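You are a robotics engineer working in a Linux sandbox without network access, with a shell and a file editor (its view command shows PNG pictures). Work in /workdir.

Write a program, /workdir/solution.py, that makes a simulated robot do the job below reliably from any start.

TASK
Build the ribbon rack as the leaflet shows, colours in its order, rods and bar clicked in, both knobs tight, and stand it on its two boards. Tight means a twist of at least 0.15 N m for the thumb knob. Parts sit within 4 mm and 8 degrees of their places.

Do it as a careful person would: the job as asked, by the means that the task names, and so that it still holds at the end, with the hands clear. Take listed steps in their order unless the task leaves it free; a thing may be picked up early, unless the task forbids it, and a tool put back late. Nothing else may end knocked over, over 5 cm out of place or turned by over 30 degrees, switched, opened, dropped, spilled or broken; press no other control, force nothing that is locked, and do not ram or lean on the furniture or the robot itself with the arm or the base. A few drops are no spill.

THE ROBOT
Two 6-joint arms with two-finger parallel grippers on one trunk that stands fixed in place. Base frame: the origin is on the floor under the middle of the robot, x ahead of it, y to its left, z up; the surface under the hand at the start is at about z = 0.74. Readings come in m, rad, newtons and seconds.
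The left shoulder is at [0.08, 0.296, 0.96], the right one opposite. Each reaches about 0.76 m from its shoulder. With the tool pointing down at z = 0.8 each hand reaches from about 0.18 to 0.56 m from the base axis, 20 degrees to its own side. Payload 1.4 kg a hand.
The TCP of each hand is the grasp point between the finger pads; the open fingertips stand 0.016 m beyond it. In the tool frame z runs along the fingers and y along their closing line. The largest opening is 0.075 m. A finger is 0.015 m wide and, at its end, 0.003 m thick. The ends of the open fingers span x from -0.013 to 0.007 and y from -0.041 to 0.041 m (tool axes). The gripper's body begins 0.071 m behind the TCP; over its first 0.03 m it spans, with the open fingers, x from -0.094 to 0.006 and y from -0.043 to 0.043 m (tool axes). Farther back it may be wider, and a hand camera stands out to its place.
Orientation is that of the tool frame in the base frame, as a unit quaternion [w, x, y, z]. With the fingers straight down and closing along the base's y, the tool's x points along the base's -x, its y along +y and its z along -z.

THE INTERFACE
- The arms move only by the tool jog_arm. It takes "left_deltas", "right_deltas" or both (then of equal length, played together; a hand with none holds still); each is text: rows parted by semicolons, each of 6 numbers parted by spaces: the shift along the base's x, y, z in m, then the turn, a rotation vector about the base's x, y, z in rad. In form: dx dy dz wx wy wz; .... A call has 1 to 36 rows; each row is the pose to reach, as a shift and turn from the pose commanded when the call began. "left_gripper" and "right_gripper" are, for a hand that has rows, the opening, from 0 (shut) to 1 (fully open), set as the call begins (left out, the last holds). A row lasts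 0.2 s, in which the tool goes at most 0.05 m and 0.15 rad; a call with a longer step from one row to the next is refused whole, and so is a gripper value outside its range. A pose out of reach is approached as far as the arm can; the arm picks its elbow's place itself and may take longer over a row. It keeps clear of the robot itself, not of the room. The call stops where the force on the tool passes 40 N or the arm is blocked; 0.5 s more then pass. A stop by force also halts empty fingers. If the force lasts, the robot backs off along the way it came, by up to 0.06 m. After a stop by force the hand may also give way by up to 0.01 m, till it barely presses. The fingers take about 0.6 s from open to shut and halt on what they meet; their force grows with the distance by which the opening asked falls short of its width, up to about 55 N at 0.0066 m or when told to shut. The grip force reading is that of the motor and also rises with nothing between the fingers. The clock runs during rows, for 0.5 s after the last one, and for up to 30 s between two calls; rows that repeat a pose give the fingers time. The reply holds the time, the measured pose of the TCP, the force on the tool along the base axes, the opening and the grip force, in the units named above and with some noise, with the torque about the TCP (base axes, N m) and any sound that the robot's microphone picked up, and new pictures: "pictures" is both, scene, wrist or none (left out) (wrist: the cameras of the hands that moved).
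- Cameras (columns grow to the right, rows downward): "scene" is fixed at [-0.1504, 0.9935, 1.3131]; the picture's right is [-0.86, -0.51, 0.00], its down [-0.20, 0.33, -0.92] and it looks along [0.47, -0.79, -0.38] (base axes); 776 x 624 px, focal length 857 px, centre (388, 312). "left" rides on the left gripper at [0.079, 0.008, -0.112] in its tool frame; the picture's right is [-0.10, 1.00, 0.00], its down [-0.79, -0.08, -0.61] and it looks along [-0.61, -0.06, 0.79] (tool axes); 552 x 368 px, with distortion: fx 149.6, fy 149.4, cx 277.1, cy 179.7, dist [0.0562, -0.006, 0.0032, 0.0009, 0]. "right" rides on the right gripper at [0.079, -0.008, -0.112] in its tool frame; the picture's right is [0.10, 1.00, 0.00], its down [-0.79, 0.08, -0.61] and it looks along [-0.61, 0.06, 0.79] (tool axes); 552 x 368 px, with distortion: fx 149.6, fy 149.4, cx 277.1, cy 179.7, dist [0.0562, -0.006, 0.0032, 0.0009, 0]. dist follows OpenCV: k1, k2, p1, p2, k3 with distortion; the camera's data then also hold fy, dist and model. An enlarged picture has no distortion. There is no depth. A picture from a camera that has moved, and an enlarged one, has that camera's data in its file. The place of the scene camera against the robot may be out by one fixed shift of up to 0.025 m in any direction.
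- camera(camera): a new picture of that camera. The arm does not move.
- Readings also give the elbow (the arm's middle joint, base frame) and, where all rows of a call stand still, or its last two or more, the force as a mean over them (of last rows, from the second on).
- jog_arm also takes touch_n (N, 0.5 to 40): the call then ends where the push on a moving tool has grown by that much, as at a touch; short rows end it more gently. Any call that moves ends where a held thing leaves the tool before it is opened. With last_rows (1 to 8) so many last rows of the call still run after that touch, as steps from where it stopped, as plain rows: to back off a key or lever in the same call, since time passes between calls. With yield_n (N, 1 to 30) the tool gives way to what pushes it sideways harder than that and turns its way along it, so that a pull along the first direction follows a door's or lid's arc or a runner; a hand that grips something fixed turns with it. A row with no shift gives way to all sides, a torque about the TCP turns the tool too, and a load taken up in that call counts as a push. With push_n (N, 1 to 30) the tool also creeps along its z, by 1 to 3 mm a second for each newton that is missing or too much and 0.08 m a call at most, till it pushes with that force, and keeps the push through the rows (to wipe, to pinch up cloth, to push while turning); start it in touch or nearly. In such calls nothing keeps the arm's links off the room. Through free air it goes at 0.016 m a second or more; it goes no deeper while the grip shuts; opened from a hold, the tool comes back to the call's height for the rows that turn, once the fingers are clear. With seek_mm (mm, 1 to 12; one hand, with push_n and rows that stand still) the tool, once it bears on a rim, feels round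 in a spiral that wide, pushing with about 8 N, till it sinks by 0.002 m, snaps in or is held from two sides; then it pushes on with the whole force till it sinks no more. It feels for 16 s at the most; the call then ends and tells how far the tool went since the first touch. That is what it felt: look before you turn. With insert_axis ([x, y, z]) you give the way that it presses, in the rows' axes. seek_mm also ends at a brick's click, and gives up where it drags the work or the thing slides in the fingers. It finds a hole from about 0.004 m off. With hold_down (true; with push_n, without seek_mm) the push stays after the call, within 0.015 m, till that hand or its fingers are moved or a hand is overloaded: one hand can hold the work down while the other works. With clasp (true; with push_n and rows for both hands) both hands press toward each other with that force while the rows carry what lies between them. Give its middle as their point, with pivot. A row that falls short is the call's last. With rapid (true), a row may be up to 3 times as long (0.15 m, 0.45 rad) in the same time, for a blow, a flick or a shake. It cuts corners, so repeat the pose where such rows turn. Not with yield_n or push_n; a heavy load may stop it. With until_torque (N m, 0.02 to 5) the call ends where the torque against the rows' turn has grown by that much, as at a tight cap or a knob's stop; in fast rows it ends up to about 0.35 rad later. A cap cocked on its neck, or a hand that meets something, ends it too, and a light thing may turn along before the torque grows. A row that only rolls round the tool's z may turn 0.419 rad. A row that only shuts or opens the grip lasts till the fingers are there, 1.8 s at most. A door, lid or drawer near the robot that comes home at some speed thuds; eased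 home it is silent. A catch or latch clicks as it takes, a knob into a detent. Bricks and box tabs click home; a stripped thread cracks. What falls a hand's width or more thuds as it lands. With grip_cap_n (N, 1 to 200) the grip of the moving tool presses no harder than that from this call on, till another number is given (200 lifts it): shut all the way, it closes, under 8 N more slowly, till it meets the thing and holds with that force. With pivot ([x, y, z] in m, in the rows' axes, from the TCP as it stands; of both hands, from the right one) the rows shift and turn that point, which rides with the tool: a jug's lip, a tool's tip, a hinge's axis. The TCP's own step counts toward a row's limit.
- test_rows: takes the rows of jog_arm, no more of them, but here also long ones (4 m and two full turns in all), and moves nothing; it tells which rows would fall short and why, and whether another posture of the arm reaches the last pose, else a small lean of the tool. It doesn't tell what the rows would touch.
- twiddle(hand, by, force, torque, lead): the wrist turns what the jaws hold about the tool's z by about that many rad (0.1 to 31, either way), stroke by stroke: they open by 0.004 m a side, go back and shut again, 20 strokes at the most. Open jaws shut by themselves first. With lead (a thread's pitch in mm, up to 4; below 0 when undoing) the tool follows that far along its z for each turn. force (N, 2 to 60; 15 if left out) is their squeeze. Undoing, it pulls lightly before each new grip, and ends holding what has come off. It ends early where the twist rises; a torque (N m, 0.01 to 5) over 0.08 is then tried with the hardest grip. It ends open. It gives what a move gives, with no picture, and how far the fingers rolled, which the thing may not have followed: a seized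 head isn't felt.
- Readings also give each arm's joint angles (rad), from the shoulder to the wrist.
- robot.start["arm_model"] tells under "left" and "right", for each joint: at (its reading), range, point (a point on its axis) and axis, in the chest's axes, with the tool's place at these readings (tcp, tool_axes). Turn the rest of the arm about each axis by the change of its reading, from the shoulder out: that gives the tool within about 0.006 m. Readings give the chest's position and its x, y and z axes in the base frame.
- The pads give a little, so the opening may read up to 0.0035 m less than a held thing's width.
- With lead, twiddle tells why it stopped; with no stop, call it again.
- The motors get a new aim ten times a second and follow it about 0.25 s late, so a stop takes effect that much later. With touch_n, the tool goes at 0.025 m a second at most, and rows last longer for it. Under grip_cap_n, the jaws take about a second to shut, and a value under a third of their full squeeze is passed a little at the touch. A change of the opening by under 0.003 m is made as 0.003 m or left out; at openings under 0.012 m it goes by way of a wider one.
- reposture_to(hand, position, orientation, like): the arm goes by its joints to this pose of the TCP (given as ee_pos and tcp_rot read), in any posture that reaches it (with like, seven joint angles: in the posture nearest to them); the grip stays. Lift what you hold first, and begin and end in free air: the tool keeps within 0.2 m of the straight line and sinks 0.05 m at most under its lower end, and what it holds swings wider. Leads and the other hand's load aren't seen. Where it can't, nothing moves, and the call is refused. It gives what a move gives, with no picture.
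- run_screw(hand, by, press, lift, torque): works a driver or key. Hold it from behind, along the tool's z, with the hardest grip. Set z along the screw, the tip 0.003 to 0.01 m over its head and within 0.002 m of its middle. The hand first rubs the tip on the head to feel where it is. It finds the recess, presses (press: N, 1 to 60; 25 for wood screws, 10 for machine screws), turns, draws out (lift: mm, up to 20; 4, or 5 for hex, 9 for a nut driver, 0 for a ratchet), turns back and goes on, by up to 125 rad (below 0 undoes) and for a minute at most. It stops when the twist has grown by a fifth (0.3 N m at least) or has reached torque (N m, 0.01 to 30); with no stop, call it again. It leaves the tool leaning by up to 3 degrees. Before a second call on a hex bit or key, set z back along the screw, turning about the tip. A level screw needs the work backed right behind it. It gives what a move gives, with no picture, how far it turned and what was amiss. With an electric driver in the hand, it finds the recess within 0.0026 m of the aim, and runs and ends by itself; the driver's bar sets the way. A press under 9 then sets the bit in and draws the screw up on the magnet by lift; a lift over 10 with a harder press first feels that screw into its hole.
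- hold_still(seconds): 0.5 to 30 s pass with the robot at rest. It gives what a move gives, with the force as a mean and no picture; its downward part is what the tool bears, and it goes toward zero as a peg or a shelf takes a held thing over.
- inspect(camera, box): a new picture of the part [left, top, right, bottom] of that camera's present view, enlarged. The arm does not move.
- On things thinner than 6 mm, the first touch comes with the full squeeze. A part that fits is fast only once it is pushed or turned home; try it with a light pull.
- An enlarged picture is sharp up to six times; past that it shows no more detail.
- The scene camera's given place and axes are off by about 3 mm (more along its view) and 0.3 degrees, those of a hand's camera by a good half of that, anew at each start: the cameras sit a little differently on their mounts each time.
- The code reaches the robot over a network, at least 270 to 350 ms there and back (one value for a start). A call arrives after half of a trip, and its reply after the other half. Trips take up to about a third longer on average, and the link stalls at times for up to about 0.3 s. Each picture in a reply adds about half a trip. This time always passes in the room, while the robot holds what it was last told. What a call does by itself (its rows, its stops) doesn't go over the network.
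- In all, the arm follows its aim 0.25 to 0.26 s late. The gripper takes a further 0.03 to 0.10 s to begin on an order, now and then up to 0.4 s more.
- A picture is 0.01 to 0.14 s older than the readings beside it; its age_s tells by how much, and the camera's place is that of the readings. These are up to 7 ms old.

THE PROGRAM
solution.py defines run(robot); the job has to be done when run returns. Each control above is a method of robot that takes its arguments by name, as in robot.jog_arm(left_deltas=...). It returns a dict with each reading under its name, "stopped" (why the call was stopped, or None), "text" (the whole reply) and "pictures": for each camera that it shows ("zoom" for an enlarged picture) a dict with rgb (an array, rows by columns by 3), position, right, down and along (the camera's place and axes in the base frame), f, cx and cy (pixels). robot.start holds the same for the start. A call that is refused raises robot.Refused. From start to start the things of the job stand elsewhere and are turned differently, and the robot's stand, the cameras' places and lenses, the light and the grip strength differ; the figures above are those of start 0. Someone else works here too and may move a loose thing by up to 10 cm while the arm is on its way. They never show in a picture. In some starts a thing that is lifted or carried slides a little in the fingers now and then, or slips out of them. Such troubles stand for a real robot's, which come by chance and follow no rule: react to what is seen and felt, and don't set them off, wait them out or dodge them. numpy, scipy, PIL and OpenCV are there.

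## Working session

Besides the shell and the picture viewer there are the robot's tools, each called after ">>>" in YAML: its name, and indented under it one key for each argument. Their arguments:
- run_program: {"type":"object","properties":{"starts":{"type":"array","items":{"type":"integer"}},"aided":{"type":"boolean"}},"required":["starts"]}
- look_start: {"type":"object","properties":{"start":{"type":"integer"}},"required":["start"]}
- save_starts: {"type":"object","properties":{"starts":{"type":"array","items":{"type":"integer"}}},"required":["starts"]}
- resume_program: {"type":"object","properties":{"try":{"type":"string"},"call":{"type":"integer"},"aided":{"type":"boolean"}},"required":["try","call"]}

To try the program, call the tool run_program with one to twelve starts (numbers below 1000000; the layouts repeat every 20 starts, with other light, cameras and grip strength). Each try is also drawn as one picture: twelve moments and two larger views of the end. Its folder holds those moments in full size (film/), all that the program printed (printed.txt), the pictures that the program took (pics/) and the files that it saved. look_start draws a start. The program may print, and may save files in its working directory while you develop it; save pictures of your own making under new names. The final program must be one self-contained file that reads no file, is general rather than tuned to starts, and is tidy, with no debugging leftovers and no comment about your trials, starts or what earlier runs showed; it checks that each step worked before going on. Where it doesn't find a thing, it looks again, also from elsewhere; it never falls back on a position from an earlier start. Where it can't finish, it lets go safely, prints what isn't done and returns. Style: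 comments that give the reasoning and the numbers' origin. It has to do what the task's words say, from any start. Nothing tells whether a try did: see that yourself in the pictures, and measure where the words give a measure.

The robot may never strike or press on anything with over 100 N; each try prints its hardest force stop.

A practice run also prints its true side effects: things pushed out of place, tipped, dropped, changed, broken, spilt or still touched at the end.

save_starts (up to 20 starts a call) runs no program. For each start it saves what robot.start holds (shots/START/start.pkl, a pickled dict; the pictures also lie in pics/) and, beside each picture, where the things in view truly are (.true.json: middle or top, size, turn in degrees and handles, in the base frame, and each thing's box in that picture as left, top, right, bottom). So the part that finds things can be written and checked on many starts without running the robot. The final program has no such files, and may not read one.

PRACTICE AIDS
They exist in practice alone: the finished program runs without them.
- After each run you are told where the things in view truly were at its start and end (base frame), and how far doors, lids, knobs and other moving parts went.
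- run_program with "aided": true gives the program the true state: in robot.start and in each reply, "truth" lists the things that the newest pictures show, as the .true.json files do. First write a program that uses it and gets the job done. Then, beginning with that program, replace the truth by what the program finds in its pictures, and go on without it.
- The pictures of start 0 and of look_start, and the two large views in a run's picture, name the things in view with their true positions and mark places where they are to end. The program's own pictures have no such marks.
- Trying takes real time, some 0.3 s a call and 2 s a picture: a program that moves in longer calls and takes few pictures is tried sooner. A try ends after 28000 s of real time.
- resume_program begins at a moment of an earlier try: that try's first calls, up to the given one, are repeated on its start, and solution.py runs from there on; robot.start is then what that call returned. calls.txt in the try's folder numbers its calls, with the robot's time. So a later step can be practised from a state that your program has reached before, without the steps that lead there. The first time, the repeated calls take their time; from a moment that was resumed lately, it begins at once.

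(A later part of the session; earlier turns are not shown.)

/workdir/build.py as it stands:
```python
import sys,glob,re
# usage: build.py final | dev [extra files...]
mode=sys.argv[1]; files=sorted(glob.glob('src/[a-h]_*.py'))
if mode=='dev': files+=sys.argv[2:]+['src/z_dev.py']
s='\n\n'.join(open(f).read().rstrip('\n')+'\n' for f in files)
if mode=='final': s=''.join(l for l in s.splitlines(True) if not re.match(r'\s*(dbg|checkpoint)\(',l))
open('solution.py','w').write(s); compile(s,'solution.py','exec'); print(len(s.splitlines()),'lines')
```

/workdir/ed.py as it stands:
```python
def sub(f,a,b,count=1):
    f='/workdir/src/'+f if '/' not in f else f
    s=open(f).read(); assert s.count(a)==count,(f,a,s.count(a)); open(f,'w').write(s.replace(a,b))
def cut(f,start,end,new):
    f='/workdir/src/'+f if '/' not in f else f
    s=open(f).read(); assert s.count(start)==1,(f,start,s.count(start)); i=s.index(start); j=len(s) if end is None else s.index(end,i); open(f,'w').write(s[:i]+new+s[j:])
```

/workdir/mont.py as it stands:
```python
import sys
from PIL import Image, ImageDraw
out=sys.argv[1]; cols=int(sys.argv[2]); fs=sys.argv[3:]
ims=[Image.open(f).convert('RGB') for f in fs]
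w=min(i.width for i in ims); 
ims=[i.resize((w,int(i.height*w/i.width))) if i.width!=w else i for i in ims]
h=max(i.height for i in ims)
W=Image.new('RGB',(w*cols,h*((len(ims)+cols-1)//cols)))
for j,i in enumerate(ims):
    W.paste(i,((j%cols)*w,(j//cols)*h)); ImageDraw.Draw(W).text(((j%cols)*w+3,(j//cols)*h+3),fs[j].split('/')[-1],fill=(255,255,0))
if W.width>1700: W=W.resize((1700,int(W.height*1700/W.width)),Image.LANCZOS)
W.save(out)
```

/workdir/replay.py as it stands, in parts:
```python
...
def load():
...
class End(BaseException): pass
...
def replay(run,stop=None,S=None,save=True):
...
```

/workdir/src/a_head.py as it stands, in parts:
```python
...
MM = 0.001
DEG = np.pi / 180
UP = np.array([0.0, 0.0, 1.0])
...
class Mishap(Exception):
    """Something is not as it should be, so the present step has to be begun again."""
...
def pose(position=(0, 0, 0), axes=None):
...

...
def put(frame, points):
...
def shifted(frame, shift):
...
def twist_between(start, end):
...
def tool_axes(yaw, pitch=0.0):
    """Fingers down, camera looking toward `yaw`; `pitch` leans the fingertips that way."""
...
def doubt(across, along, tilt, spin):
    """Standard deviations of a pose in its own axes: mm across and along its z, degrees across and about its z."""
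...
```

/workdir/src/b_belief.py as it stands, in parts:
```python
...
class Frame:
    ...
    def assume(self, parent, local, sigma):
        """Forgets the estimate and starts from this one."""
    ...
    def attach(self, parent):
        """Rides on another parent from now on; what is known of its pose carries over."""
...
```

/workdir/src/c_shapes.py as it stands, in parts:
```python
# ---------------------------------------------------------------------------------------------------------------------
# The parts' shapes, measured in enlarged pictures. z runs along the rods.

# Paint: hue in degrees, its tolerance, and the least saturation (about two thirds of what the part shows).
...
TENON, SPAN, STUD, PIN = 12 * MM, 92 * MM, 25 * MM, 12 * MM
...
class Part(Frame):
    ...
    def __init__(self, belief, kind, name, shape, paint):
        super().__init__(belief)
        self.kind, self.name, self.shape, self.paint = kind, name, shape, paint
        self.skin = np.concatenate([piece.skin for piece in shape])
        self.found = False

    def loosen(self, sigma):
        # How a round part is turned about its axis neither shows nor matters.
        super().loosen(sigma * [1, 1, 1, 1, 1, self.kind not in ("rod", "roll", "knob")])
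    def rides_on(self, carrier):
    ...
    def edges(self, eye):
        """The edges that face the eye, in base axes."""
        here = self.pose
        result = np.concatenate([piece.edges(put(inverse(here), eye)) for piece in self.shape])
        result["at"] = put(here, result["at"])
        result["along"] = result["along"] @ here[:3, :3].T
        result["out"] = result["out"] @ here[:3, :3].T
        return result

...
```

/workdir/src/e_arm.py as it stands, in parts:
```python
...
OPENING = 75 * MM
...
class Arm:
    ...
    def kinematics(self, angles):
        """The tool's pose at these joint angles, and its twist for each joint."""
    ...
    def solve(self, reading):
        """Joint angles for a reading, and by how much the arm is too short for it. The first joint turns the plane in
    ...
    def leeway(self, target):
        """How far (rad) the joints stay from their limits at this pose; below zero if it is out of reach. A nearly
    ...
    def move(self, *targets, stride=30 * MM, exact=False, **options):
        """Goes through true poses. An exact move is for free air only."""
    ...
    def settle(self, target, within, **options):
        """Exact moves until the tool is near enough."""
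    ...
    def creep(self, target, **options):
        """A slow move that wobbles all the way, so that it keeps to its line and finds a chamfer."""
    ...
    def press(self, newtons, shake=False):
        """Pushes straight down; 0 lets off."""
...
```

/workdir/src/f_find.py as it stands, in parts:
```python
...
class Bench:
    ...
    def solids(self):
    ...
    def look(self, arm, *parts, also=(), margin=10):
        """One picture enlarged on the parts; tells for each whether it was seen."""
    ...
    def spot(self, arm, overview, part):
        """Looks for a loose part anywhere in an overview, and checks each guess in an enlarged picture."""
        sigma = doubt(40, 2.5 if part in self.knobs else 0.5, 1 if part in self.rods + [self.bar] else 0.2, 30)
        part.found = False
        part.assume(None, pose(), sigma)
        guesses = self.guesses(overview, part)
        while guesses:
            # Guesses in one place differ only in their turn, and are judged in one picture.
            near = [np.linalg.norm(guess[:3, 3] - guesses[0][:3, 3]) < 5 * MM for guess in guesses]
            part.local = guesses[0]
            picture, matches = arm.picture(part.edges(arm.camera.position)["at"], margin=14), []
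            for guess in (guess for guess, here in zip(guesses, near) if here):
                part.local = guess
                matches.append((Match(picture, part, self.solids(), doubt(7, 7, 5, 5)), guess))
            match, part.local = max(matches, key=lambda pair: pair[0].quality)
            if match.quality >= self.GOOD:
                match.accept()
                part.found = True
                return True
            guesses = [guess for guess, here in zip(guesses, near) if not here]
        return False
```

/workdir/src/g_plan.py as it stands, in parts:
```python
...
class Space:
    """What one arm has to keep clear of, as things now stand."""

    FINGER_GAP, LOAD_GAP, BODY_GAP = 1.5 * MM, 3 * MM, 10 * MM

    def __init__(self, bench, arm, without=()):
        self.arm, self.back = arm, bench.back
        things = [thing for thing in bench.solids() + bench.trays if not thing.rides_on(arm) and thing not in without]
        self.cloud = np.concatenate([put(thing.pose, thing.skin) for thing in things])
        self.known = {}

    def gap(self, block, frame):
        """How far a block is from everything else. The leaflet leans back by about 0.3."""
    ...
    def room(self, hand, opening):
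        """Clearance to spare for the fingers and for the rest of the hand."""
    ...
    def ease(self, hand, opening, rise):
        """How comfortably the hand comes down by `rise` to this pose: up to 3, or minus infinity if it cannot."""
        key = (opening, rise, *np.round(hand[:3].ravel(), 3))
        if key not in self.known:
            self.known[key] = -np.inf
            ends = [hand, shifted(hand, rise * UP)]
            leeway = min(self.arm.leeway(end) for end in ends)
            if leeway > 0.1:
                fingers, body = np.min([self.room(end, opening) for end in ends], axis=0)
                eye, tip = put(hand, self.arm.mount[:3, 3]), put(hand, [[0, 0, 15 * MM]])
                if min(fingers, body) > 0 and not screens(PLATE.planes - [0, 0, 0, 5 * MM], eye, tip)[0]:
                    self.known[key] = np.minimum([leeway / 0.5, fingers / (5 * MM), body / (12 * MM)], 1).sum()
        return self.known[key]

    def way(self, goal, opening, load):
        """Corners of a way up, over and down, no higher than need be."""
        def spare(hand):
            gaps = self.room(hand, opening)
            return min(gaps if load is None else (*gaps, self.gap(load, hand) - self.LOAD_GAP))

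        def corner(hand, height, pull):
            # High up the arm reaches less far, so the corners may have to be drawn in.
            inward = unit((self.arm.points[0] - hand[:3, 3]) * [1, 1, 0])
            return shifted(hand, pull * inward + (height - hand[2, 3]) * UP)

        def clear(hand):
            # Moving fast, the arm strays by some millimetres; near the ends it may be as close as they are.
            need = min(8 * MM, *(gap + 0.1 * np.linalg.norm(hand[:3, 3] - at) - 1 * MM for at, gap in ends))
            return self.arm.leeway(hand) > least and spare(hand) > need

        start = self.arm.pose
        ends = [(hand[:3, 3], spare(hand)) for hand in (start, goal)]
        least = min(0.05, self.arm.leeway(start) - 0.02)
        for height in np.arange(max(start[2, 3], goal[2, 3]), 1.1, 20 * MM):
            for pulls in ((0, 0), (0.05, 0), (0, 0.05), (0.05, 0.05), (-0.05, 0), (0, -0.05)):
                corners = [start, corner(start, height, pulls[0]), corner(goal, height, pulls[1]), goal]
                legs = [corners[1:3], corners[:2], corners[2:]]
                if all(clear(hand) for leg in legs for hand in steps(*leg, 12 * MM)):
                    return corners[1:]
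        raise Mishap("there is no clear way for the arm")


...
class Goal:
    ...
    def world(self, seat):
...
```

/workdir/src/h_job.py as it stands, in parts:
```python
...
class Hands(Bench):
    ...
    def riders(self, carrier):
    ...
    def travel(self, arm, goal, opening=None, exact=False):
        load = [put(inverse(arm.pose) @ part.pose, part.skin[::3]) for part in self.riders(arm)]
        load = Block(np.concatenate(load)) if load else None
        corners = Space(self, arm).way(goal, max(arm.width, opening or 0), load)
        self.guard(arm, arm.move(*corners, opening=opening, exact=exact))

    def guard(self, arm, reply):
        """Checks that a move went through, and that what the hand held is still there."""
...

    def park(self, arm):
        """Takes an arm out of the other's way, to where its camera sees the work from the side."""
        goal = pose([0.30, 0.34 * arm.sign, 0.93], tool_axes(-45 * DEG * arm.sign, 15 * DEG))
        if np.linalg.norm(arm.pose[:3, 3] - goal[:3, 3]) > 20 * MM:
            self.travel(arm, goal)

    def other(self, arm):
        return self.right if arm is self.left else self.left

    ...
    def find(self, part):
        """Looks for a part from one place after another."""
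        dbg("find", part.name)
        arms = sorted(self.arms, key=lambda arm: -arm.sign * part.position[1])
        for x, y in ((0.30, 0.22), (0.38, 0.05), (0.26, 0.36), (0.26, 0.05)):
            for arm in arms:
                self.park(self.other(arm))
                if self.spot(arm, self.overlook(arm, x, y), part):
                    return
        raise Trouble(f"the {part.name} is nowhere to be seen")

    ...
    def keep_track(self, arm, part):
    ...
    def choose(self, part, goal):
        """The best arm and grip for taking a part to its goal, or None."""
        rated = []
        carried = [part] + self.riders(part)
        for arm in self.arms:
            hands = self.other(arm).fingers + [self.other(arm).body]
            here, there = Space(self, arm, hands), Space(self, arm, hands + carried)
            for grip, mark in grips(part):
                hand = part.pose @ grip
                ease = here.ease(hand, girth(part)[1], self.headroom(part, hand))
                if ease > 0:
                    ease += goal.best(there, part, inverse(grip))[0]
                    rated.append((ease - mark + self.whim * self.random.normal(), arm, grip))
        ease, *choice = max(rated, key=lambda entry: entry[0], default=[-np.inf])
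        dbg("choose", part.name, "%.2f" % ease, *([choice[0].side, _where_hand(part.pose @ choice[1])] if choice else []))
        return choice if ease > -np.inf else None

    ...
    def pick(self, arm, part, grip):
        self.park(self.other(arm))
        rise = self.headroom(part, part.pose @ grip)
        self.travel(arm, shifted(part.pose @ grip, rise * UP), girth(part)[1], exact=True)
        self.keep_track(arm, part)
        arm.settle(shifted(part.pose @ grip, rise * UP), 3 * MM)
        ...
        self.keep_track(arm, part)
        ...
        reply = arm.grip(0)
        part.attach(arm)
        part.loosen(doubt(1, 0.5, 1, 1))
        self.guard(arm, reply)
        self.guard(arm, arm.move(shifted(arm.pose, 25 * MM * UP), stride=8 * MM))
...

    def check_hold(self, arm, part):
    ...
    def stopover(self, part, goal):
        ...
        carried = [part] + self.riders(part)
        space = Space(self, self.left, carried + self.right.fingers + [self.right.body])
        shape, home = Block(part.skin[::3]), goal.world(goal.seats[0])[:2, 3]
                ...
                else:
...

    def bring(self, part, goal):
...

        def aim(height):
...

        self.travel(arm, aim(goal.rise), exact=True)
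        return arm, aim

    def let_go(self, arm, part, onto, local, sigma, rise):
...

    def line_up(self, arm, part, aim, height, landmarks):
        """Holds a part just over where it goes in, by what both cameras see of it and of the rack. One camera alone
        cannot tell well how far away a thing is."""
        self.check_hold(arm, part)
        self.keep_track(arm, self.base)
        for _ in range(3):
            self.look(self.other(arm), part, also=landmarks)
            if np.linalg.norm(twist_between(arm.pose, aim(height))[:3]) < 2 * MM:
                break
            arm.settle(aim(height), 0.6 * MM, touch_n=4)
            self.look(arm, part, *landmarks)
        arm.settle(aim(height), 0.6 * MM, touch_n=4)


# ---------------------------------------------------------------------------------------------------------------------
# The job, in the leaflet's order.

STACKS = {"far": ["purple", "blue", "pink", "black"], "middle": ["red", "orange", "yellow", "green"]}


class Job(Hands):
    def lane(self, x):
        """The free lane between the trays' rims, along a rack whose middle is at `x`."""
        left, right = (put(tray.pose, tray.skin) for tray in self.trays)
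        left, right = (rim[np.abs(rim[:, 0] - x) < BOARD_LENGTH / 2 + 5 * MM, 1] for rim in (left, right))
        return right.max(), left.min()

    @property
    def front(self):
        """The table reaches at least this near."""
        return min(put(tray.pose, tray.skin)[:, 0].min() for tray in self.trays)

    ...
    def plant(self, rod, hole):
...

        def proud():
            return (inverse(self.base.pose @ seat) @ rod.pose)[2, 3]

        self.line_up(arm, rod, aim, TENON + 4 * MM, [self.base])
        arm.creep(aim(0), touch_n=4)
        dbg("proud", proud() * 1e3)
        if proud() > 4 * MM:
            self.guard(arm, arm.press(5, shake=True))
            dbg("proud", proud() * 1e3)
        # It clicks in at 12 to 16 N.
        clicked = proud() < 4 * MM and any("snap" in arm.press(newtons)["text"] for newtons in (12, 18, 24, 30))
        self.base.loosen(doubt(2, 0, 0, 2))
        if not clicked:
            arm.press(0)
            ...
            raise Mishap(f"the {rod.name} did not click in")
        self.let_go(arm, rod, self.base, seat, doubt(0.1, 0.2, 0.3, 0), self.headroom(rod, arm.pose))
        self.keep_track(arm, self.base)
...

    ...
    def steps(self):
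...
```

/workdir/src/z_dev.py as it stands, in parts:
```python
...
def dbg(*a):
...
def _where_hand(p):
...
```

```bash
cd /workdir && python - <<'E'
from ed import *
sub('g_plan.py','pull * inward + (height - hand[2, 3]) * UP)','pull * inward + max(height - hand[2, 3], 0) * UP)')
sub('g_plan.py','np.arange(max(start[2, 3], goal[2, 3]), 1.1, 20 * MM)','np.arange(min(start[2, 3], goal[2, 3]), 1.1, 20 * MM)')
E
python build.py dev && cd w && (python pl.py q 0 1 2 3 4 5 6 7 8 9 > a.txt & python pl.py q 10 11 12 13 14 15 16 17 18 19 > b.txt; wait; cat a.txt b.txt)
```

```text
1591 lines
0 11s [320. -10.] l0 r22 r32 r32 l18 l18 l18 l18 l18 l8 l18 l8 r10
1 14s [320. -13.] r0*6 r22 r32 r32 l18 r8 l28 l18 l18 l18 l18 l8 r10
2 12s [339. -10.] l10 r22 r32 r32 l18 l18 r18 l18 l18 l18 l18 l8 r10
3 13s [320.   5.] r-0*6 r22 r32 r32 l18 l18 l18 l18 l18 l8 l28 l8 r0
4 12s [320. -10.] l10 r22 r32 r32 l18 l18 r18 l18 l18 l8 l18 l8 r10
5 13s [320. -18.] r0 r22 r32 r32 r18 l18 l-18 l18 l18 l-18 l18 r8 r10
6 11s [320. -10.] l0 r22 r32 r32 l18 l18 l-18 l28 l18 l-18 l28 l8 r10
7 12s [320. -10.] l0 r22 r32 r32 l18 l18 l-18 l18 l18 l-18 l18 l8 r10
8 13s [320.  -7.] l0 r22 r32 r32 l18 l18 r28 l18 l18 l8 l18 l8 r10
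9 12s [320. -10.] l-10 r22 r32 r32 l18 l18 l-18 l18 l18 l-18 l18 l8 r10
10 12s [320. -10.] r0 r22 r32 r32 l18 l18 l-18 l28 l18 l-18 l28 l8 r10
11 12s [320. -18.] r0 r22 r32 r32 r18 r8 l-18 l18 l18 l-18 l28 FAIL putting on the green roll: there is no clear way for the arm
12 12s [320. -10.] l0 r22 r32 r32 l18 l18 l18 l18 l18 l8 l18 l8 r10
13 13s [320. -10.] r0*7 r22 r32 r32 l18 l18 l18 l28 l18 l8 l28 l8 r10
14 11s [320. -10.] l0 r22 r32 r32 l18 l18 l-18 l18 l18 l-18 l18 l8 r10
15 12s [320. -10.] r-0*6 r22 r32 r32 l18 l18 l28 l28 l18 l18 l28 l8 r10
16 11s [320. -10.] l0 r22 r32 r32 l18 l18 l-18 l18 l18 l-18 l18 l8 r10
17 13s [320. -10.] r0 r22 r32 r32 l18 l18 r18 l18 l18 l8 l28 l8 r10
18 36s [548. -35.] FAIL laying the teal board: the teal board cannot be reached
19 11s [320. -10.] r0 r22 r32 r32 l18 l18 l-18 l18 l18 l-18 l28 l8 r10
```

>>> run_program:
  starts: [0,14]
  aided: true

```text
start 0: the program ran to its end; ended at 455 s after 192 calls; force stops 0; side effects: rack rod1 is still touched; picture: runs/014_start0/film.png
truly, at the start (base frame, m): rack end board middle [0.434, 0.014, 0.747], turned 135.0 degrees; closing board middle [0.386, -0.151, 0.751], turned -89.0 degrees; ribbon roll middle [0.354, 0.196, 0.753], turned -91.0 degrees; ribbon roll middle [0.519, 0.277, 0.755], turned -91.0 degrees; ribbon roll middle [0.273, 0.282, 0.756], turned -91.0 degrees; ribbon roll middle [0.436, 0.195, 0.757], turned -91.0 degrees; ribbon roll middle [0.355, 0.28, 0.757], turned -91.0 degrees; ribbon roll middle [0.272, 0.198, 0.756], turned -91.0 degrees; ribbon roll middle [0.437, 0.279, 0.755], turned -91.0 degrees; ribbon roll middle [0.518, 0.193, 0.753], turned -91.0 degrees; reel rod middle [0.533, -0.186, 0.81], turned -89.0 degrees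; thumb knob middle [0.399, -0.26, 0.751], turned 70.0 degrees; reel rod middle [0.534, -0.241, 0.81], turned -89.0 degrees; thumb knob middle [0.471, -0.236, 0.751], turned 37.0 degrees; guide bar middle [0.532, -0.131, 0.804], turned -89.0 degrees; reel tray middle [0.396, 0.237, 0.745], turned -91.0 degrees
truly, at the end (base frame, m): rack end board middle [0.321, -0.021, 0.747], turned -90.0 degrees; closing board middle [0.386, -0.151, 0.751], turned -89.0 degrees; ribbon roll middle [0.354, 0.196, 0.753], turned -91.0 degrees; ribbon roll middle [0.519, 0.277, 0.755], turned -91.0 degrees; ribbon roll middle [0.273, 0.282, 0.756], turned -91.0 degrees; ribbon roll middle [0.436, 0.195, 0.757], turned -91.0 degrees; ribbon roll middle [0.355, 0.28, 0.757], turned -91.0 degrees; ribbon roll middle [0.272, 0.198, 0.756], turned -91.0 degrees; ribbon roll middle [0.437, 0.279, 0.755], turned -91.0 degrees; ribbon roll middle [0.518, 0.193, 0.753], turned -91.0 degrees; reel rod middle [0.305, -0.018, 0.807], turned 20.0 degrees; thumb knob middle [0.399, -0.26, 0.751], turned 70.0 degrees; reel rod middle [0.368, -0.015, 0.839], turned 66.0 degrees; thumb knob middle [0.471, -0.237, 0.751], turned 37.0 degrees; guide bar middle [0.253, -0.018, 0.8], turned 38.0 degrees; rod tray middle [0.42, -0.188, 0.749], turned -89.0 degrees
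While clicking the rod into the far hole: the rod did not click in.
While clicking the rod into the far hole: the rod did not click in.
While clicking the rod into the far hole: the rod did not click in.
While clicking the rod into the far hole: the rod did not click in.
While clicking the rod into the far hole: the rod did not click in.
While clicking the rod into the far hole: the rod did not click in.
Traceback (most recent call last):
  File "solution.py", line 1584, in run
    _run(_Robot(robot))
    ~~~~^^^^^^^^^^^^^^^
  File "solution.py", line 1488, in run
    job.persist(name, step)
    ~~~~~~~~~~~^^^^^^^^^^^^
  File "solution.py", line 1481, in persist
    raise Trouble(f"{name} failed again and again")
sol.Trouble: clicking the rod into the far hole failed again and again

calls 192 pics 84 cpu 12

start 14: the program ran to its end; ended at 96 s after 51 calls; force stops 0; side effects: rack bar is still touched; picture: runs/014_start14/film.png
truly, at the start (base frame, m): rack end board middle [0.343, 0.007, 0.747], turned -67.0 degrees; closing board middle [0.307, -0.209, 0.751], turned -88.0 degrees; ribbon roll middle [0.311, 0.169, 0.753], turned -90.0 degrees; ribbon roll middle [0.475, 0.252, 0.755], turned -90.0 degrees; ribbon roll middle [0.229, 0.253, 0.756], turned -90.0 degrees; ribbon roll middle [0.393, 0.168, 0.757], turned -90.0 degrees; ribbon roll middle [0.311, 0.253, 0.757], turned -90.0 degrees; ribbon roll middle [0.229, 0.169, 0.756], turned -90.0 degrees; ribbon roll middle [0.393, 0.252, 0.755], turned -90.0 degrees; ribbon roll middle [0.475, 0.168, 0.753], turned -90.0 degrees; reel rod middle [0.454, -0.242, 0.81], turned -88.0 degrees; thumb knob middle [0.289, -0.419, 0.747], turned -146.0 degrees; reel rod middle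 [0.455, -0.297, 0.81], turned -88.0 degrees; thumb knob middle [0.514, -0.342, 0.747], turned -72.0 degrees; guide bar middle [0.452, -0.187, 0.804], turned -88.0 degrees; reel tray middle [0.352, 0.211, 0.745], turned -90.0 degrees
truly, at the end (base frame, m): rack end board middle [0.324, -0.014, 0.747], turned -91.0 degrees; closing board middle [0.307, -0.209, 0.751], turned -88.0 degrees; ribbon roll middle [0.311, 0.169, 0.753], turned -90.0 degrees; ribbon roll middle [0.475, 0.252, 0.755], turned -90.0 degrees; ribbon roll middle [0.229, 0.253, 0.756], turned -90.0 degrees; ribbon roll middle [0.393, 0.168, 0.757], turned -90.0 degrees; ribbon roll middle [0.311, 0.253, 0.757], turned -90.0 degrees; ribbon roll middle [0.229, 0.169, 0.756], turned -90.0 degrees; ribbon roll middle [0.393, 0.252, 0.755], turned -90.0 degrees; ribbon roll middle [0.475, 0.168, 0.753], turned -90.0 degrees; reel rod middle [0.454, -0.242, 0.81], turned -88.0 degrees; thumb knob middle [0.289, -0.419, 0.747], turned -146.0 degrees; reel rod middle [0.455, -0.297, 0.81], turned -88.0 degrees; thumb knob middle [0.514, -0.342, 0.747], turned -72.0 degrees; guide bar middle [0.45, -0.188, 0.825], turned -88.0 degrees; rod tray middle [0.342, -0.245, 0.749], turned -88.0 degrees
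While clicking the guide bar into the bar hole: there is no clear way for the arm.
While clicking the guide bar into the bar hole: there is no clear way for the arm.
While clicking the guide bar into the bar hole: there is no clear way for the arm.
While clicking the guide bar into the bar hole: there is no clear way for the arm.
While clicking the guide bar into the bar hole: there is no clear way for the arm.
While clicking the guide bar into the bar hole: there is no clear way for the arm.
Traceback (most recent call last):
  File "solution.py", line 1584, in run
    _run(_Robot(robot))
    ~~~~^^^^^^^^^^^^^^^
  File "solution.py", line 1488, in run
    job.persist(name, step)
    ~~~~~~~~~~~^^^^^^^^^^^^
  File "solution.py", line 1481, in persist
    raise Trouble(f"{name} failed again and again")
sol.Trouble: clicking the guide bar into the bar hole failed again and again

calls 51 pics 30 cpu 7
```

```bash
cd /workdir && cat > tr.sh <<'E'
#!/bin/bash
# tr.sh run from to : compact trace
awk -v a=$2 -v b=$3 '{n=substr($1,2,length($1)-2)+0; if(n>=a && n<=b) print}' runs/$1/trace.txt | grep -v '  took' | sed -E "s/ +/ /g; s/\{'(left|right)_gripper': /{g /; s/jog_ //" | cut -c1-${4:-150}
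E
chmod +x tr.sh; ./tr.sh 014_start0 64 135
```

```text
[64] ~ r 18r [25.2 39.2 32.3] 11.0° -> [262. -16.7 816.3] F [-1. -0. 2.] T [-0.08 0.13 0. ] w 9.6 t137 
[65] ~ r 1r [0. 0. 0.] 0.0° {g 0.313} -> [262.1 -16.8 816.2] F [0. 1. 0.] w 23.6 t138 
[66] ~ r 8r [ 0.1 1.6 72.5] 1.1° -> [262.1 -17.8 883.8] F [ 0. 0. -1.] w 23.6 t141 
[67] match teal board q 0.94 n 426 s 1.4 mm [ 1.1 -0.8 0.3] deg [-0.1 0.3 -0.3] f 432
[68] match guide bar q 0.87 n 172 s 0.6 mm [ 0. -0. 0.1] deg [-0.2 0. 0. ] f 618
[68] ===== clicking_the_rod_into_the_middle_hole t 141 cpu 5
[68] choose rod 5.65 right [ 527. -179. 824.] yaw -36 pitch 32
[69] ~ r 36r [ 267.5 -171.2 14. ] 141.2° {g 0.367} -> [ 529.9 -187.9 899.9] F [-1. 0. -1.] w 27.6 t151 
[70] ~ r 2r [0. 0. 0.] 0.0° {g 0.367} -> [ 529.9 -187.9 899.9] F [ 0. -0. -2.] w 27.6 t152 
[71] match rod q 0.80 n 191 s 1.4 mm [-1.3 0.5 -0.1] deg [-0.1 0.5 0.1] f 500
[72] ~ r 16r [ -0.4 0.7 -80.5] 0.6° {'touch_n': 6} -> [ 529.9 -187.4 819.6] F [ 1. -1. 0.] w 27.6 t160 
[73] match rod q 0.59 n 174 s 1.8 mm [ 0.6 -1.4 -1. ] deg [-0.2 -0.1 -0.1] f 393
[74] match rod q 0.62 n 168 s 1.4 mm [ 0.7 -1.6 -1.1] deg [-0.2 -0.2 -0.1] f 371
[75] ~ r 1r [0. 0. 0.] 0.0° {g 0.0} -> [ 530.8 -186.8 820.9] F [-1. 0. 0.] w 10.6 t162 
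[76] ~ r 7r [ 1. 0.6 26.4] 0.1° -> [ 529.5 -187. 841.2] F [-1. -0. -1.] w 10.6 t165 
[77] match rod q 0.76 n 127 s 0.4 mm [ 0.4 -0.1 -0. ] deg [-0.2 -0.4 0. ] f 394
[78] ~ r 35r [-219.2 168.6 -3.3] 110.1° -> [311.1 -18.7 842. ] F [ 0. -1. 0.] w 10.6 t173 
[79] match rod q 0.79 n 124 s 0.8 mm [-0. -0.4 0.5] deg [-0.6 0.1 0.1] f 394
[80] match teal board q 0.88 n 452 s 1.5 mm [-0.9 -0.2 0.8] deg [-0. 0.3 0.2] f 439
[81] match rod q 1.00 n 27 s 2.4 mm [-1.4 -2.2 1.3] deg [ 0.2 0. -0. ] f 852
[81] match teal board q 1.00 n 88 s 1.5 mm [ 0. 1.1 -0. ] deg [ 0. -0.1 -0. ] f 852
[82] ~ r 14r [ 0. 1.6 -11.7] 0.4° {'touch_n': 4} -> [311.3 -17.3 830.4] F [ 0. -0. -1.] w 10.6 t179 
[83] match rod q 0.68 n 96 s 0.6 mm [ 0.1 -0. 0.1] deg [-0.1 -0. 0. ] f 291
[83] match teal board q 0.84 n 321 s 1.1 mm [ 0.2 -0.6 0.3] deg [-0. 0.1 0. ] f 291
[84] match rod q 0.98 n 43 s 1.0 mm [-0. -0.2 0.2] deg [ 0.1 -0.1 0. ] f 879
[84] match teal board q 0.84 n 118 s 0.8 mm [0. 0.4 0.1] deg [ 0. -0. -0.] f 879
[85] ~ r 14r [ 0.4 0.1 -0. ] 0.4° {'touch_n': 4} -> [311.5 -16.8 831.2] F [-1. -0. 0.] w 10.6 t184 
[86] ~ r 17r [ 0.1 -0.2 -16.7] 0.1° {'touch_n': 4} -> [313.1 -17.2 826.3] F [-1. -1. 0.] w 10.6 t186 stopped in row 6 (right hand): the force on the t
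[86] proud 11.985525424637821
[87] ~ r 20r [-12.2 -14.6 -15. ] 4.5° -> [306.3 -25.3 816.2] F [0. 0. 1.] w 10.6 t191 
[87] proud 1.6332725984232743
[88] ~ r 14r [-22.6 -27.2 -25.2] 7.9° -> [305.6 -27. 814.6] F [ 0. -1. 12.] w 10.6 t195 
[89] ~ r 10r [-15.4 -18.8 -13. ] 5.3° -> [304.8 -29.1 813.1] F [-0. -0. 18.] T [ 0.26 -0.12 0.03] w 10.6 t198 heard: snap
[90] ~ r 22r [41.9 48.7 40. ] 14.6° -> [306.6 -25.9 815.2] F [-0. -0. -0.] w 10.6 t203 
[91] ~ r 1r [0. 0. 0.] 0.0° {g 0.313} -> [306.6 -25.8 815.2] F [ 1. -1. 1.] w 23.7 t205 
[92] ~ r 9r [ 1.8 3.6 82.9] 1.2° -> [307.1 -25.6 893.2] F [ 0. -0. -0.] w 23.7 t207 
[93] match teal board q 0.90 n 469 s 5.2 mm [ -5.8 -10.6 0.1] deg [-0.1 0.2 1.2] f 514
[94] match teal board q 0.90 n 440 s 3.2 mm [ -5.9 -10.6 0.1] deg [-0. 0.2 1.2] f 488
[95] match rod q 0.84 n 169 s 0.6 mm [-0.1 0.1 0. ] deg [ 0. -0.1 -0. ] f 515
[95] ===== clicking_the_rod_into_the_far_hole t 207 cpu 7
[95] choose rod 5.65 right [ 529. -232. 824.] yaw -45 pitch 32
[96] ~ r 35r [ 223.3 -216. 4.4] 119.9° {g 0.367} -> [ 530.8 -240.1 901.1] F [ 0. -1. 0.] w 27.8 t218 
[97] match rod q 0.76 n 190 s 1.2 mm [-1. -0. 0.] deg [-0.1 0.4 0.1] f 506
[98] ~ r 16r [ -0.2 -0.3 -80.9] 0.4° {'touch_n': 6} -> [ 530.6 -241.1 820.4] F [ 1. 0. -0.] w 27.8 t225 
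[99] match rod q 0.57 n 183 s 0.8 mm [-0.3 -0.2 -0.3] deg [-0.2 0. -0.1] f 394
[100] match rod q 0.54 n 170 s 1.0 mm [-1.3 0.6 0.9] deg [-0.2 0. -0.1] f 371
[101] match rod q 0.63 n 143 s 2.3 mm [ 4.4 -4.5 2.7] deg [-0.7 -0.5 0.2] f 327
[102] ~ r 14r [ 3.9 -3.7 2.1] 0.9° {'touch_n': 6} -> [ 534.1 -244.7 821.8] F [ 0. -0. -1.] w 27.8 t231 
[103] ~ r 1r [0. 0. 0.] 0.0° {g 0.0} -> [ 534.4 -244.3 821.8] F [1. 1. 0.] w 10.5 t232 
[104] ~ r 7r [ 0.1 0.6 24.9] 0.1° -> [ 532.6 -244.2 841.6] F [-1. 1. -1.] w 10.5 t235 
[105] match rod q 0.48 n 128 s 2.6 mm [-3.2 1.8 -0.6] deg [-0.5 -0.7 0.1] f 386
[106] match rod q 0.85 n 130 s 1.4 mm [-3.7 2.3 -5.5] deg [-0.4 -0.5 0.1] f 357
[107] ~ r 36r [-161.6 220.6 -0.1] 135.8° -> [372.7 -23.8 846.2] F [ 0. -0. -0.] w 10.5 t244 
[108] ~ r 1r [0. 0. 0.] 0.0° -> [372.6 -23.8 846.2] F [-0. 1. -1.] w 10.5 t245 
[109] match rod q 0.83 n 134 s 1.4 mm [ 0.1 -0.5 0.6] deg [-1.2 -0.1 0.1] f 388
[110] match teal board q 0.77 n 433 s 1.7 mm [-1.9 1.2 1.1] deg [0.1 0.1 0.1] f 431
[111] match rod unseen 0
[111] match teal board q 1.00 n 24 s 0.9 mm [ 0.1 -0.6 0.2] deg [-0. -0.1 -0.1] f 900
[112] ~ r 14r [ -1.5 0.2 -10.7] 1.2° {'touch_n': 4} -> [370.6 -24.1 834.9] F [ 1. 1. -1.] w 10.5 t251 
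[113] ~ r 14r [0.5 0.2 0.4] 0.1° {'touch_n': 4} -> [371.8 -22.5 835.5] F [-0. 0. 0.] w 10.5 t255 
[114] ~ r 14r [-0.3 -0.7 0. ] 0.2° {'touch_n': 4} -> [371.2 -23.9 835. ] F [ 2. -0. -0.] w 10.5 t259 
[115] match rod q 0.93 n 88 s 0.8 mm [ 0. -0. 0.2] deg [ 0.1 -0. 0. ] f 304
[115] match teal board q 0.68 n 319 s 0.6 mm [ 0.1 -0.3 -0.1] deg [-0. -0. -0.1] f 304
[116] match rod unseen 0
[116] match teal board q 1.00 n 42 s 0.8 mm [-0.4 0.1 -0. ] deg [-0.1 -0. -0. ] f 920
[117] ~ r 14r [ 0.1 -0. 0.2] 0.3° {'touch_n': 4} -> [371.7 -24.3 835.8] F [-0. 0. -1.] w 10.5 t264 
[118] ~ r 17r [ -0.2 0.2 -16.3] 0.1° {'touch_n': 4} -> [371.4 -25. 829.1] F [ 0. 1. -0.] w 10.5 t267 stopped in row 10 (right hand): the force on the 
[118] proud 9.794513724186604
[119] ~ r 19r [-11.2 -12.1 -15.9] 4.2° -> [371.7 -26. 828.1] F [-1. -1. 6.] w 10.5 t272 
[119] proud 8.778239822710754
[120] ~ r 9r [11.5 11.1 14.9] 4.0° -> [372.3 -25.8 828.9] F [-0. 1. -0.] w 10.5 t274 
[121] ~ r 7r [ 0.6 0.3 25.9] 0.3° -> [372. -25.4 850.2] F [0. 0. 0.] w 10.5 t277 
[121] MISHAP the rod did not click in
[122] ~ r 20r [-0.6 1.6 -7.1] 15.3° -> [372.2 -24.2 845.5] F [-0. 0. -0.] w 10.5 t282 
[123] match rod q 0.91 n 114 s 0.7 mm [ 0.1 -0.3 0.5] deg [ 0. -0. 0.1] f 386
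[124] match teal board q 0.90 n 421 s 0.9 mm [-0.6 1. 0.5] deg [ 0.1 0.1 -0. ] f 496
[125] match rod unseen 0
[125] match teal board q 1.00 n 25 s 0.5 mm [ 0. -0.4 0. ] deg [-0. -0. -0.] f 907
[126] ~ r 14r [ -0.7 1.1 -10.4] 0.1° {'touch_n': 4} -> [371.7 -22.5 836. ] F [ 1. 0. -0.] w 10.5 t288 
[127] ~ r 14r [-0.2 -0.4 -0.2] 0.1° {'touch_n': 4} -> [371. -23.5 834.7] F [-1. -0. -0.] w 10.5 t291 
[128] match rod q 0.92 n 89 s 1.0 mm [ 0.1 -0.1 0.3] deg [ 0. -0. 0.] f 290
[128] match teal board q 0.91 n 301 s 0.4 mm [0.1 0.3 0.1] deg [ 0. -0. -0.] f 290
[129] match rod unseen 0
[129] match teal board q 1.00 n 40 s 0.4 mm [-0.3 -0. 0. ] deg [-0. -0. -0.] f 920
[130] ~ r 14r [0.2 0.6 0.4] 0.1° {'touch_n': 4} -> [371.3 -22.1 835.4] F [ 1. 0. -0.] w 10.5 t296 
[131] ~ r 14r [ 0. -0.4 0. ] 0.1° {'touch_n': 4} -> [371.5 -23.3 835.7] F [-1. -0. 0.] w 10.3 t300 
[132] ~ r 17r [ -0.1 0.2 -16.2] 0.1° {'touch_n': 4} -> [371.4 -22.9 829.9] F [-0. 0. -0.] w 10.3 t303 stopped in row 10 (right hand): the force on the
[132] proud 10.580262377830273
[133] ~ r 19r [ -8.4 -10.7 -15. ] 3.6° -> [371. -23.2 828.8] F [0. 0. 4.] w 10.3 t308 
[133] proud 9.468859528060424
[134] ~ r 8r [ 8. 10.4 13.9] 3.4° -> [371.5 -22.8 829.7] F [-1. -0. 0.] w 10.3 t310 
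[135] ~ r 7r [ 0.5 0.5 26. ] 0.2° -> [371. -23.5 851.7] F [-1. -0. 0.] w 10.3 t312 
[135] MISHAP the rod did not click in
```

```bash
cd /workdir && python mont.py w/m.png 3 $(for i in 071 099 101 123 083 084; do echo runs/014_start0/v$i.jpg; done)
```

```text
(no output)
```

View /workdir/w/m.png

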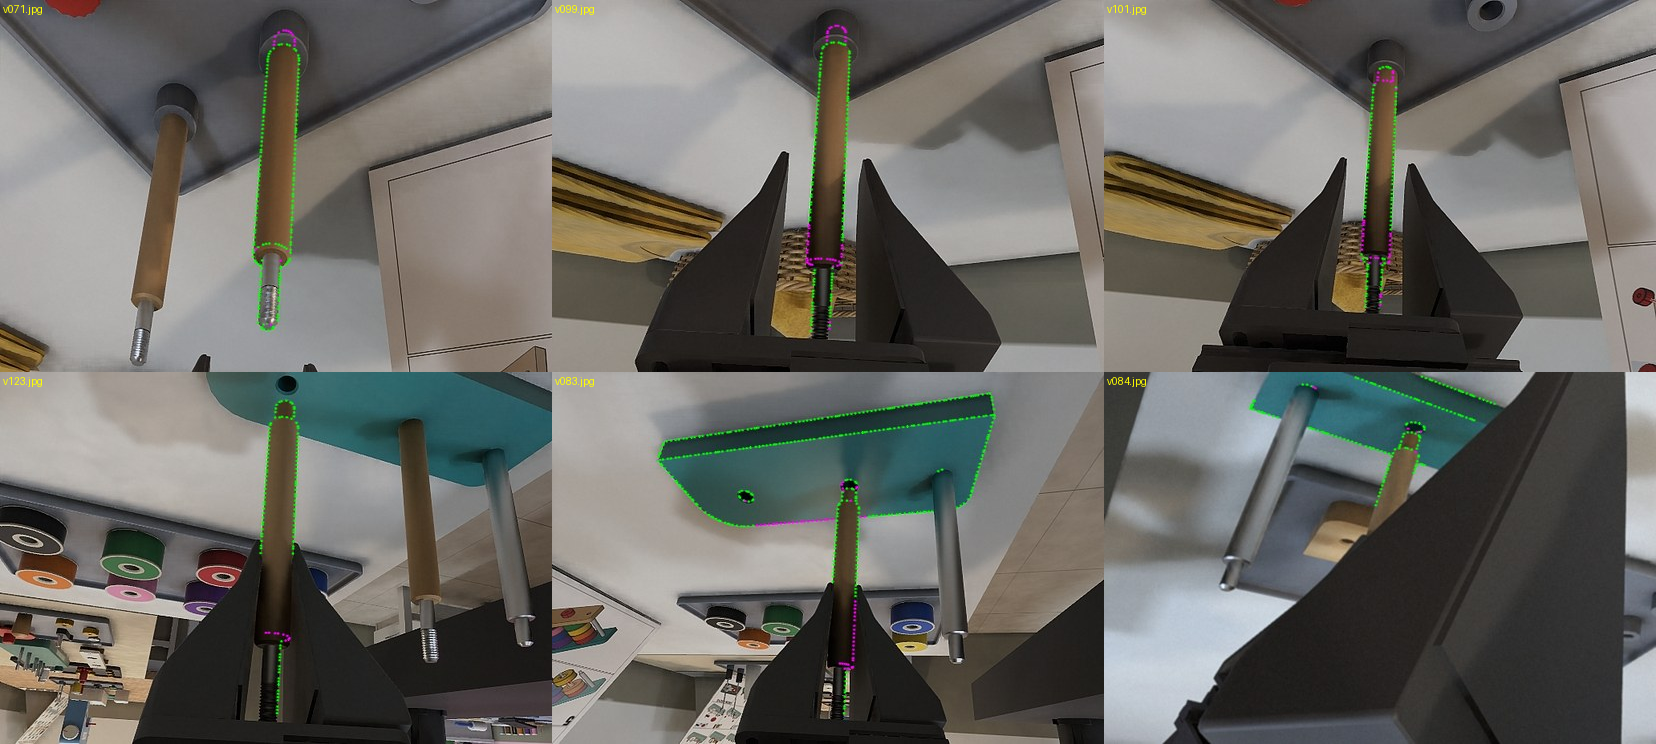

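```bash
cd /workdir && cat > w/t.py <<'E'
import sys; sys.path.insert(0,'/workdir')
import replay,pickle,numpy as np
S=replay.load(); globals().update({k:v for k,v in vars(S).items() if not k.startswith('__')})
orig=Space.way
def way(s,goal,opening,load):
    try: return orig(s,goal,opening,load)
    except Mishap:
        for nm,h in (('start',s.arm.pose),('goal',goal)):
            print(nm,S._where_hand(h))
            for z in (0,.01,.02,.04,.06,.08,.1):
                g=shifted(h,z*UP); print('  ',z,np.array(s.room(g,opening))*1e3, '%.1f %.2f'%(s.gap(load,g)*1e3,s.arm.leeway(g)))
        raise replay.End('x')
Space.way=way
replay.replay('/workdir/runs/014_start14',S=S,save=False)
E
python w/t.py; python - <<'E'
import pickle,cv2,numpy as np
log=pickle.load(open('/workdir/runs/014_start0/log.pkl','rb'))
for i,pts in ((99,[(283,100),(278,200),(273,245),(272,255),(100,50)]),(123,[(284,100),(277,200),(274,250),(100,50)])):
    im=cv2.imdecode(np.frombuffer(log[i][2]['pictures']['zoom']['rgb'],np.uint8),1)
    print([im[y-2:y+3,x-2:x+3].mean(axis=(0,1)).round().tolist() for x,y in pts])
E
```

```text
start [ 445. -178.  847.] yaw -47 pitch 22
   0 [20.13 42.43] 26.8 0.72
   0.01 [24.01 45.43] 28.6 0.68
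   0.02 [27.89 48.43] 46.8 0.65
   0.04 [33.75 54.43] 66.8 0.58
   0.06 [106.31  60.43] 86.8 0.50
   0.08 [112.31  66.43] 106.8 0.43
   0.1 [118.31  72.43] 125.4 0.35
goal [258. -13. 850.] yaw 134 pitch 24
   0 [55.67 50.27] 19.0 0.59
   0.01 [57.89 55.42] 26.2 0.59
   0.02 [63.66 57.99] 50.3 0.59
   0.04 [72.87 77.99] 70.3 0.55
   0.06 [74.64 97.99] 87.9 0.47
   0.08 [ 77.76 117.83] 87.9 0.40
   0.1 [ 81.55 137.79] 87.9 0.32
calls 51 pics 30 cpu 5
x
[[123.0, 86.0, 55.0], [80.0, 58.0, 40.0], [53.0, 39.0, 27.0], [51.0, 37.0, 27.0], [192.0, 182.0, 176.0]]
[[89.0, 68.0, 46.0], [79.0, 60.0, 40.0], [41.0, 30.0, 20.0], [192.0, 181.0, 171.0]]
```

```bash
cd /workdir && python - <<'E'
from ed import *
sub('c_shapes.py','''        result["at"] = put(here, result["at"])''','''        if self.sunk:
            result = result[result["at"][:, 2] > -0.1 * MM]
        result["at"] = put(here, result["at"])''')
sub('c_shapes.py','''        self.found = False

    def loosen''','''        self.found = False
        self.sunk = False       # a rod's tenon is out of sight in a socket

    def loosen''')
sub('f_find.py','''        part.found = False
        part.assume(None, pose(), sigma)''','''        part.found, part.sunk = False, part.kind == "rod"
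        part.assume(None, pose(), sigma)''')
f='g_plan.py'
sub(f,'''                corners = [start, corner(start, height, pulls[0]), corner(goal, height, pulls[1]), goal]
                legs = [corners[1:3], corners[:2], corners[2:]]
                if all(clear(hand) for leg in legs for hand in steps(*leg, 12 * MM)):
                    return corners[1:]
''','''                first, last = corner(start, height, pulls[0]), corner(goal, height, pulls[1])
                middle = pose((first[:3, 3] + last[:3, 3]) / 2, halfway)
                legs = [(first, middle), (middle, last), (start, first), (last, goal)]
                if all(clear(hand) for leg in legs for hand in steps(*leg, 12 * MM)):
                    return first, middle, last, goal
''')
sub(f,'''        least = min(0.05,''','''        # The shortest turn of the hand may lead through the last joint's stop; the mean of the joints does not.
        halfway = self.arm.kinematics((self.arm.angles + self.arm.solve(goal)[0]) / 2)[0][:3, :3]
        least = min(0.05,''')
sub(f,'''1).sum()
''','''1).sum()
                    self.known[key] -= 0.15 * abs(self.arm.solve(hand)[0][5])
''')
f='h_job.py'
cut(f,'    def park(self','    def other(','''    def station(self, arm, goal):
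        if np.linalg.norm(twist_between(arm.pose, goal) * [1, 1, 1, 0.3, 0.3, 0.3]) > 25 * MM:
            self.travel(arm, goal, OPENING if not self.riders(arm) else None)

    def make_room(self, arm, point):
        """Takes the other arm away if it is near where this one is to work."""
        other = self.other(arm)
        if (other.pose[1, 3] - point[1]) * other.sign < 0.23:
            self.station(other, pose([0.28, 0.44 * other.sign, 0.97], tool_axes(0, 12 * DEG)))

    def watch(self, arm):
        """Holds a camera where it sees the rack from the side, through the gap between its fingers."""
        rack = self.base.position
        self.station(arm, pose([rack[0], rack[1] + 0.28 * arm.sign, 0.91], tool_axes(-90 * DEG * arm.sign, 30 * DEG)))

''')
sub(f,'''                self.park(self.other(arm))
''','''                self.make_room(arm, [x, y * arm.sign])
''')
sub(f,'''        self.park(self.other(arm))
''','''        self.make_room(arm, part.position)
''')
sub(f,'''        part.attach(arm)
''','''        part.attach(arm)
        part.sunk = False
''')
sub(f,'''        self.travel(arm, aim(goal.rise), exact=True)
''','''        self.make_room(arm, goal.world(seat)[:3, 3])
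        self.travel(arm, aim(goal.rise), exact=True)
''')
cut(f,'    def line_up(','''

# ------''','''    def line_up(self, arm, part, aim, height, landmarks):
        """Holds a part just over where it goes in, by what both cameras see of it and of the rack. One camera alone
        cannot tell well how far away a thing is."""
        self.check_hold(arm, part)
        self.keep_track(arm, self.base)
        self.watch(self.other(arm))
        for _ in range(2):
            self.look(self.other(arm), part, also=landmarks, margin=20)
            arm.settle(aim(height), 0.8 * MM, touch_n=4)
            self.look(arm, part, *landmarks)
        arm.settle(aim(height), 0.6 * MM, touch_n=4)

    def feel_in(self, arm, aim, mouth):
        """Lowers a part 5 mm into a fit whose rim it meets at the height `mouth`. If it stops on the rim, the soft arm
        presses with only 3 N; then spots round about are tried."""
        for shift in [(0, 0)] + [radius * np.array([np.cos(angle), np.sin(angle)]) for radius in (1.5 * MM, 3 * MM)
                                 for angle in np.arange(6) * 140 * DEG]:
            target = shifted(aim(mouth - 5 * MM), [*shift, 0])
            self.guard(arm, arm.creep(target))
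            dbg("feel", np.array(shift) * 1e3, twist_between(target, arm.pose)[:3] * 1e3)
            if arm.pose[2, 3] < target[2, 3] + 2 * MM:
                return True
            self.look(self.other(arm), self.riders(arm)[0], also=[self.base])
            arm.move(shifted(aim(mouth + 3 * MM), [*shift, 0]))
        return False

    def back_out(self, arm, aim, height, message):
        arm.press(0)
        arm.move(shifted(arm.pose, (aim(height)[2, 3] - arm.pose[2, 3]) * UP), stride=8 * MM)
        raise Mishap(message)
''')
cut(f,'''        def proud():''','''        self.let_go(arm, rod''','''        self.line_up(arm, rod, aim, TENON + 4 * MM, [self.base])
        if not self.feel_in(arm, aim, TENON):
            self.back_out(arm, aim, TENON + 15 * MM, f"the {rod.name} did not find its hole")
        self.guard(arm, arm.creep(shifted(arm.pose, (aim(-1 * MM)[2, 3] - arm.pose[2, 3]) * UP)))
        self.base.loosen(doubt(2, 0, 0, 2))
        dbg("proud", (arm.pose[2, 3] - aim(0)[2, 3]) * 1e3)
        # It clicks in at 12 to 18 N.
        if not any("snap" in arm.press(newtons)["text"] for newtons in (14, 20, 26, 32)):
            self.back_out(arm, aim, TENON + 15 * MM, f"the {rod.name} did not click in")
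''')
E
python build.py dev && cd w && (python pl.py q 0 14 > a.txt & python pl.py q 11 3 > b.txt; wait; cat a.txt b.txt)
```

```text
1620 lines
0 17s [320. -10.] l0 r22 r32 r32 r18*3 l18 l18 l18 l18 l8 l18 l8 r10
14 12s [320. -10.] r0 r22 r32 r32 FAIL putting on the purple roll: no grip suits the purple roll
11 14s [320. -18.] r0 r22 r32 r32 r18 r8 l-18 l18 l18 l-18 l28 l28 r10*3
3 16s [320.   5.] r-0*6 r22 r32 r32 l18*3 l18 l18 l18 l18 l8 l28 l8 r0
```

```bash
cd /workdir && python - <<'E'
from ed import *
f='g_plan.py'
sub(f,'''    """What one arm has to keep clear of, as things now stand."""''','''    """What one arm has to keep clear of, as things now stand. The other hand can make room, so it counts only for a
    move that is about to be made."""''')
sub(f,'''without=()):
        self.arm, self.back = arm, bench.back
        things = [thing for thing in bench.solids() + bench.trays if not thing.rides_on(arm) and thing not in without]
''','''without=(), moving=False):
        self.arm, self.back = arm, bench.back
        things = [thing for thing in bench.solids() + bench.trays
                  if not thing.rides_on(arm) and thing not in without and (moving or thing.kind != "hand")]
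''')
f='h_job.py'
sub(f,'Space(self, arm).way(','Space(self, arm, moving=True).way(')
sub(f,'''            hands = self.other(arm).fingers + [self.other(arm).body]
            here, there = Space(self, arm, hands), Space(self, arm, hands + carried)''','''            here, there = Space(self, arm), Space(self, arm, carried)''')
sub(f,'carried + self.right.fingers + [self.right.body])','carried)')
E
python build.py dev && cd w && (python pl.py q 0 14 > a.txt & python pl.py q 11 3 > b.txt; wait; cat a.txt b.txt)
```

```text
1621 lines
0 11s [320. -10.] l0 r22 r32 r32 l18 l18 l18 l18 l18 l8 l18 l8 r10
14 13s [320. -10.] r0 r22 r32 r32 l18 r18 l-18 l18 l18 l-18 l18 l8 r10
11 12s [320. -18.] r0 r22 r32 r32 r18 r8 l-18 l18 l18 l-18 l28 l28 r10
3 13s [320.   5.] r-0*6 r22 r32 r32 l18 l18 l18 l18 l18 l8 l28 l8 r0
```

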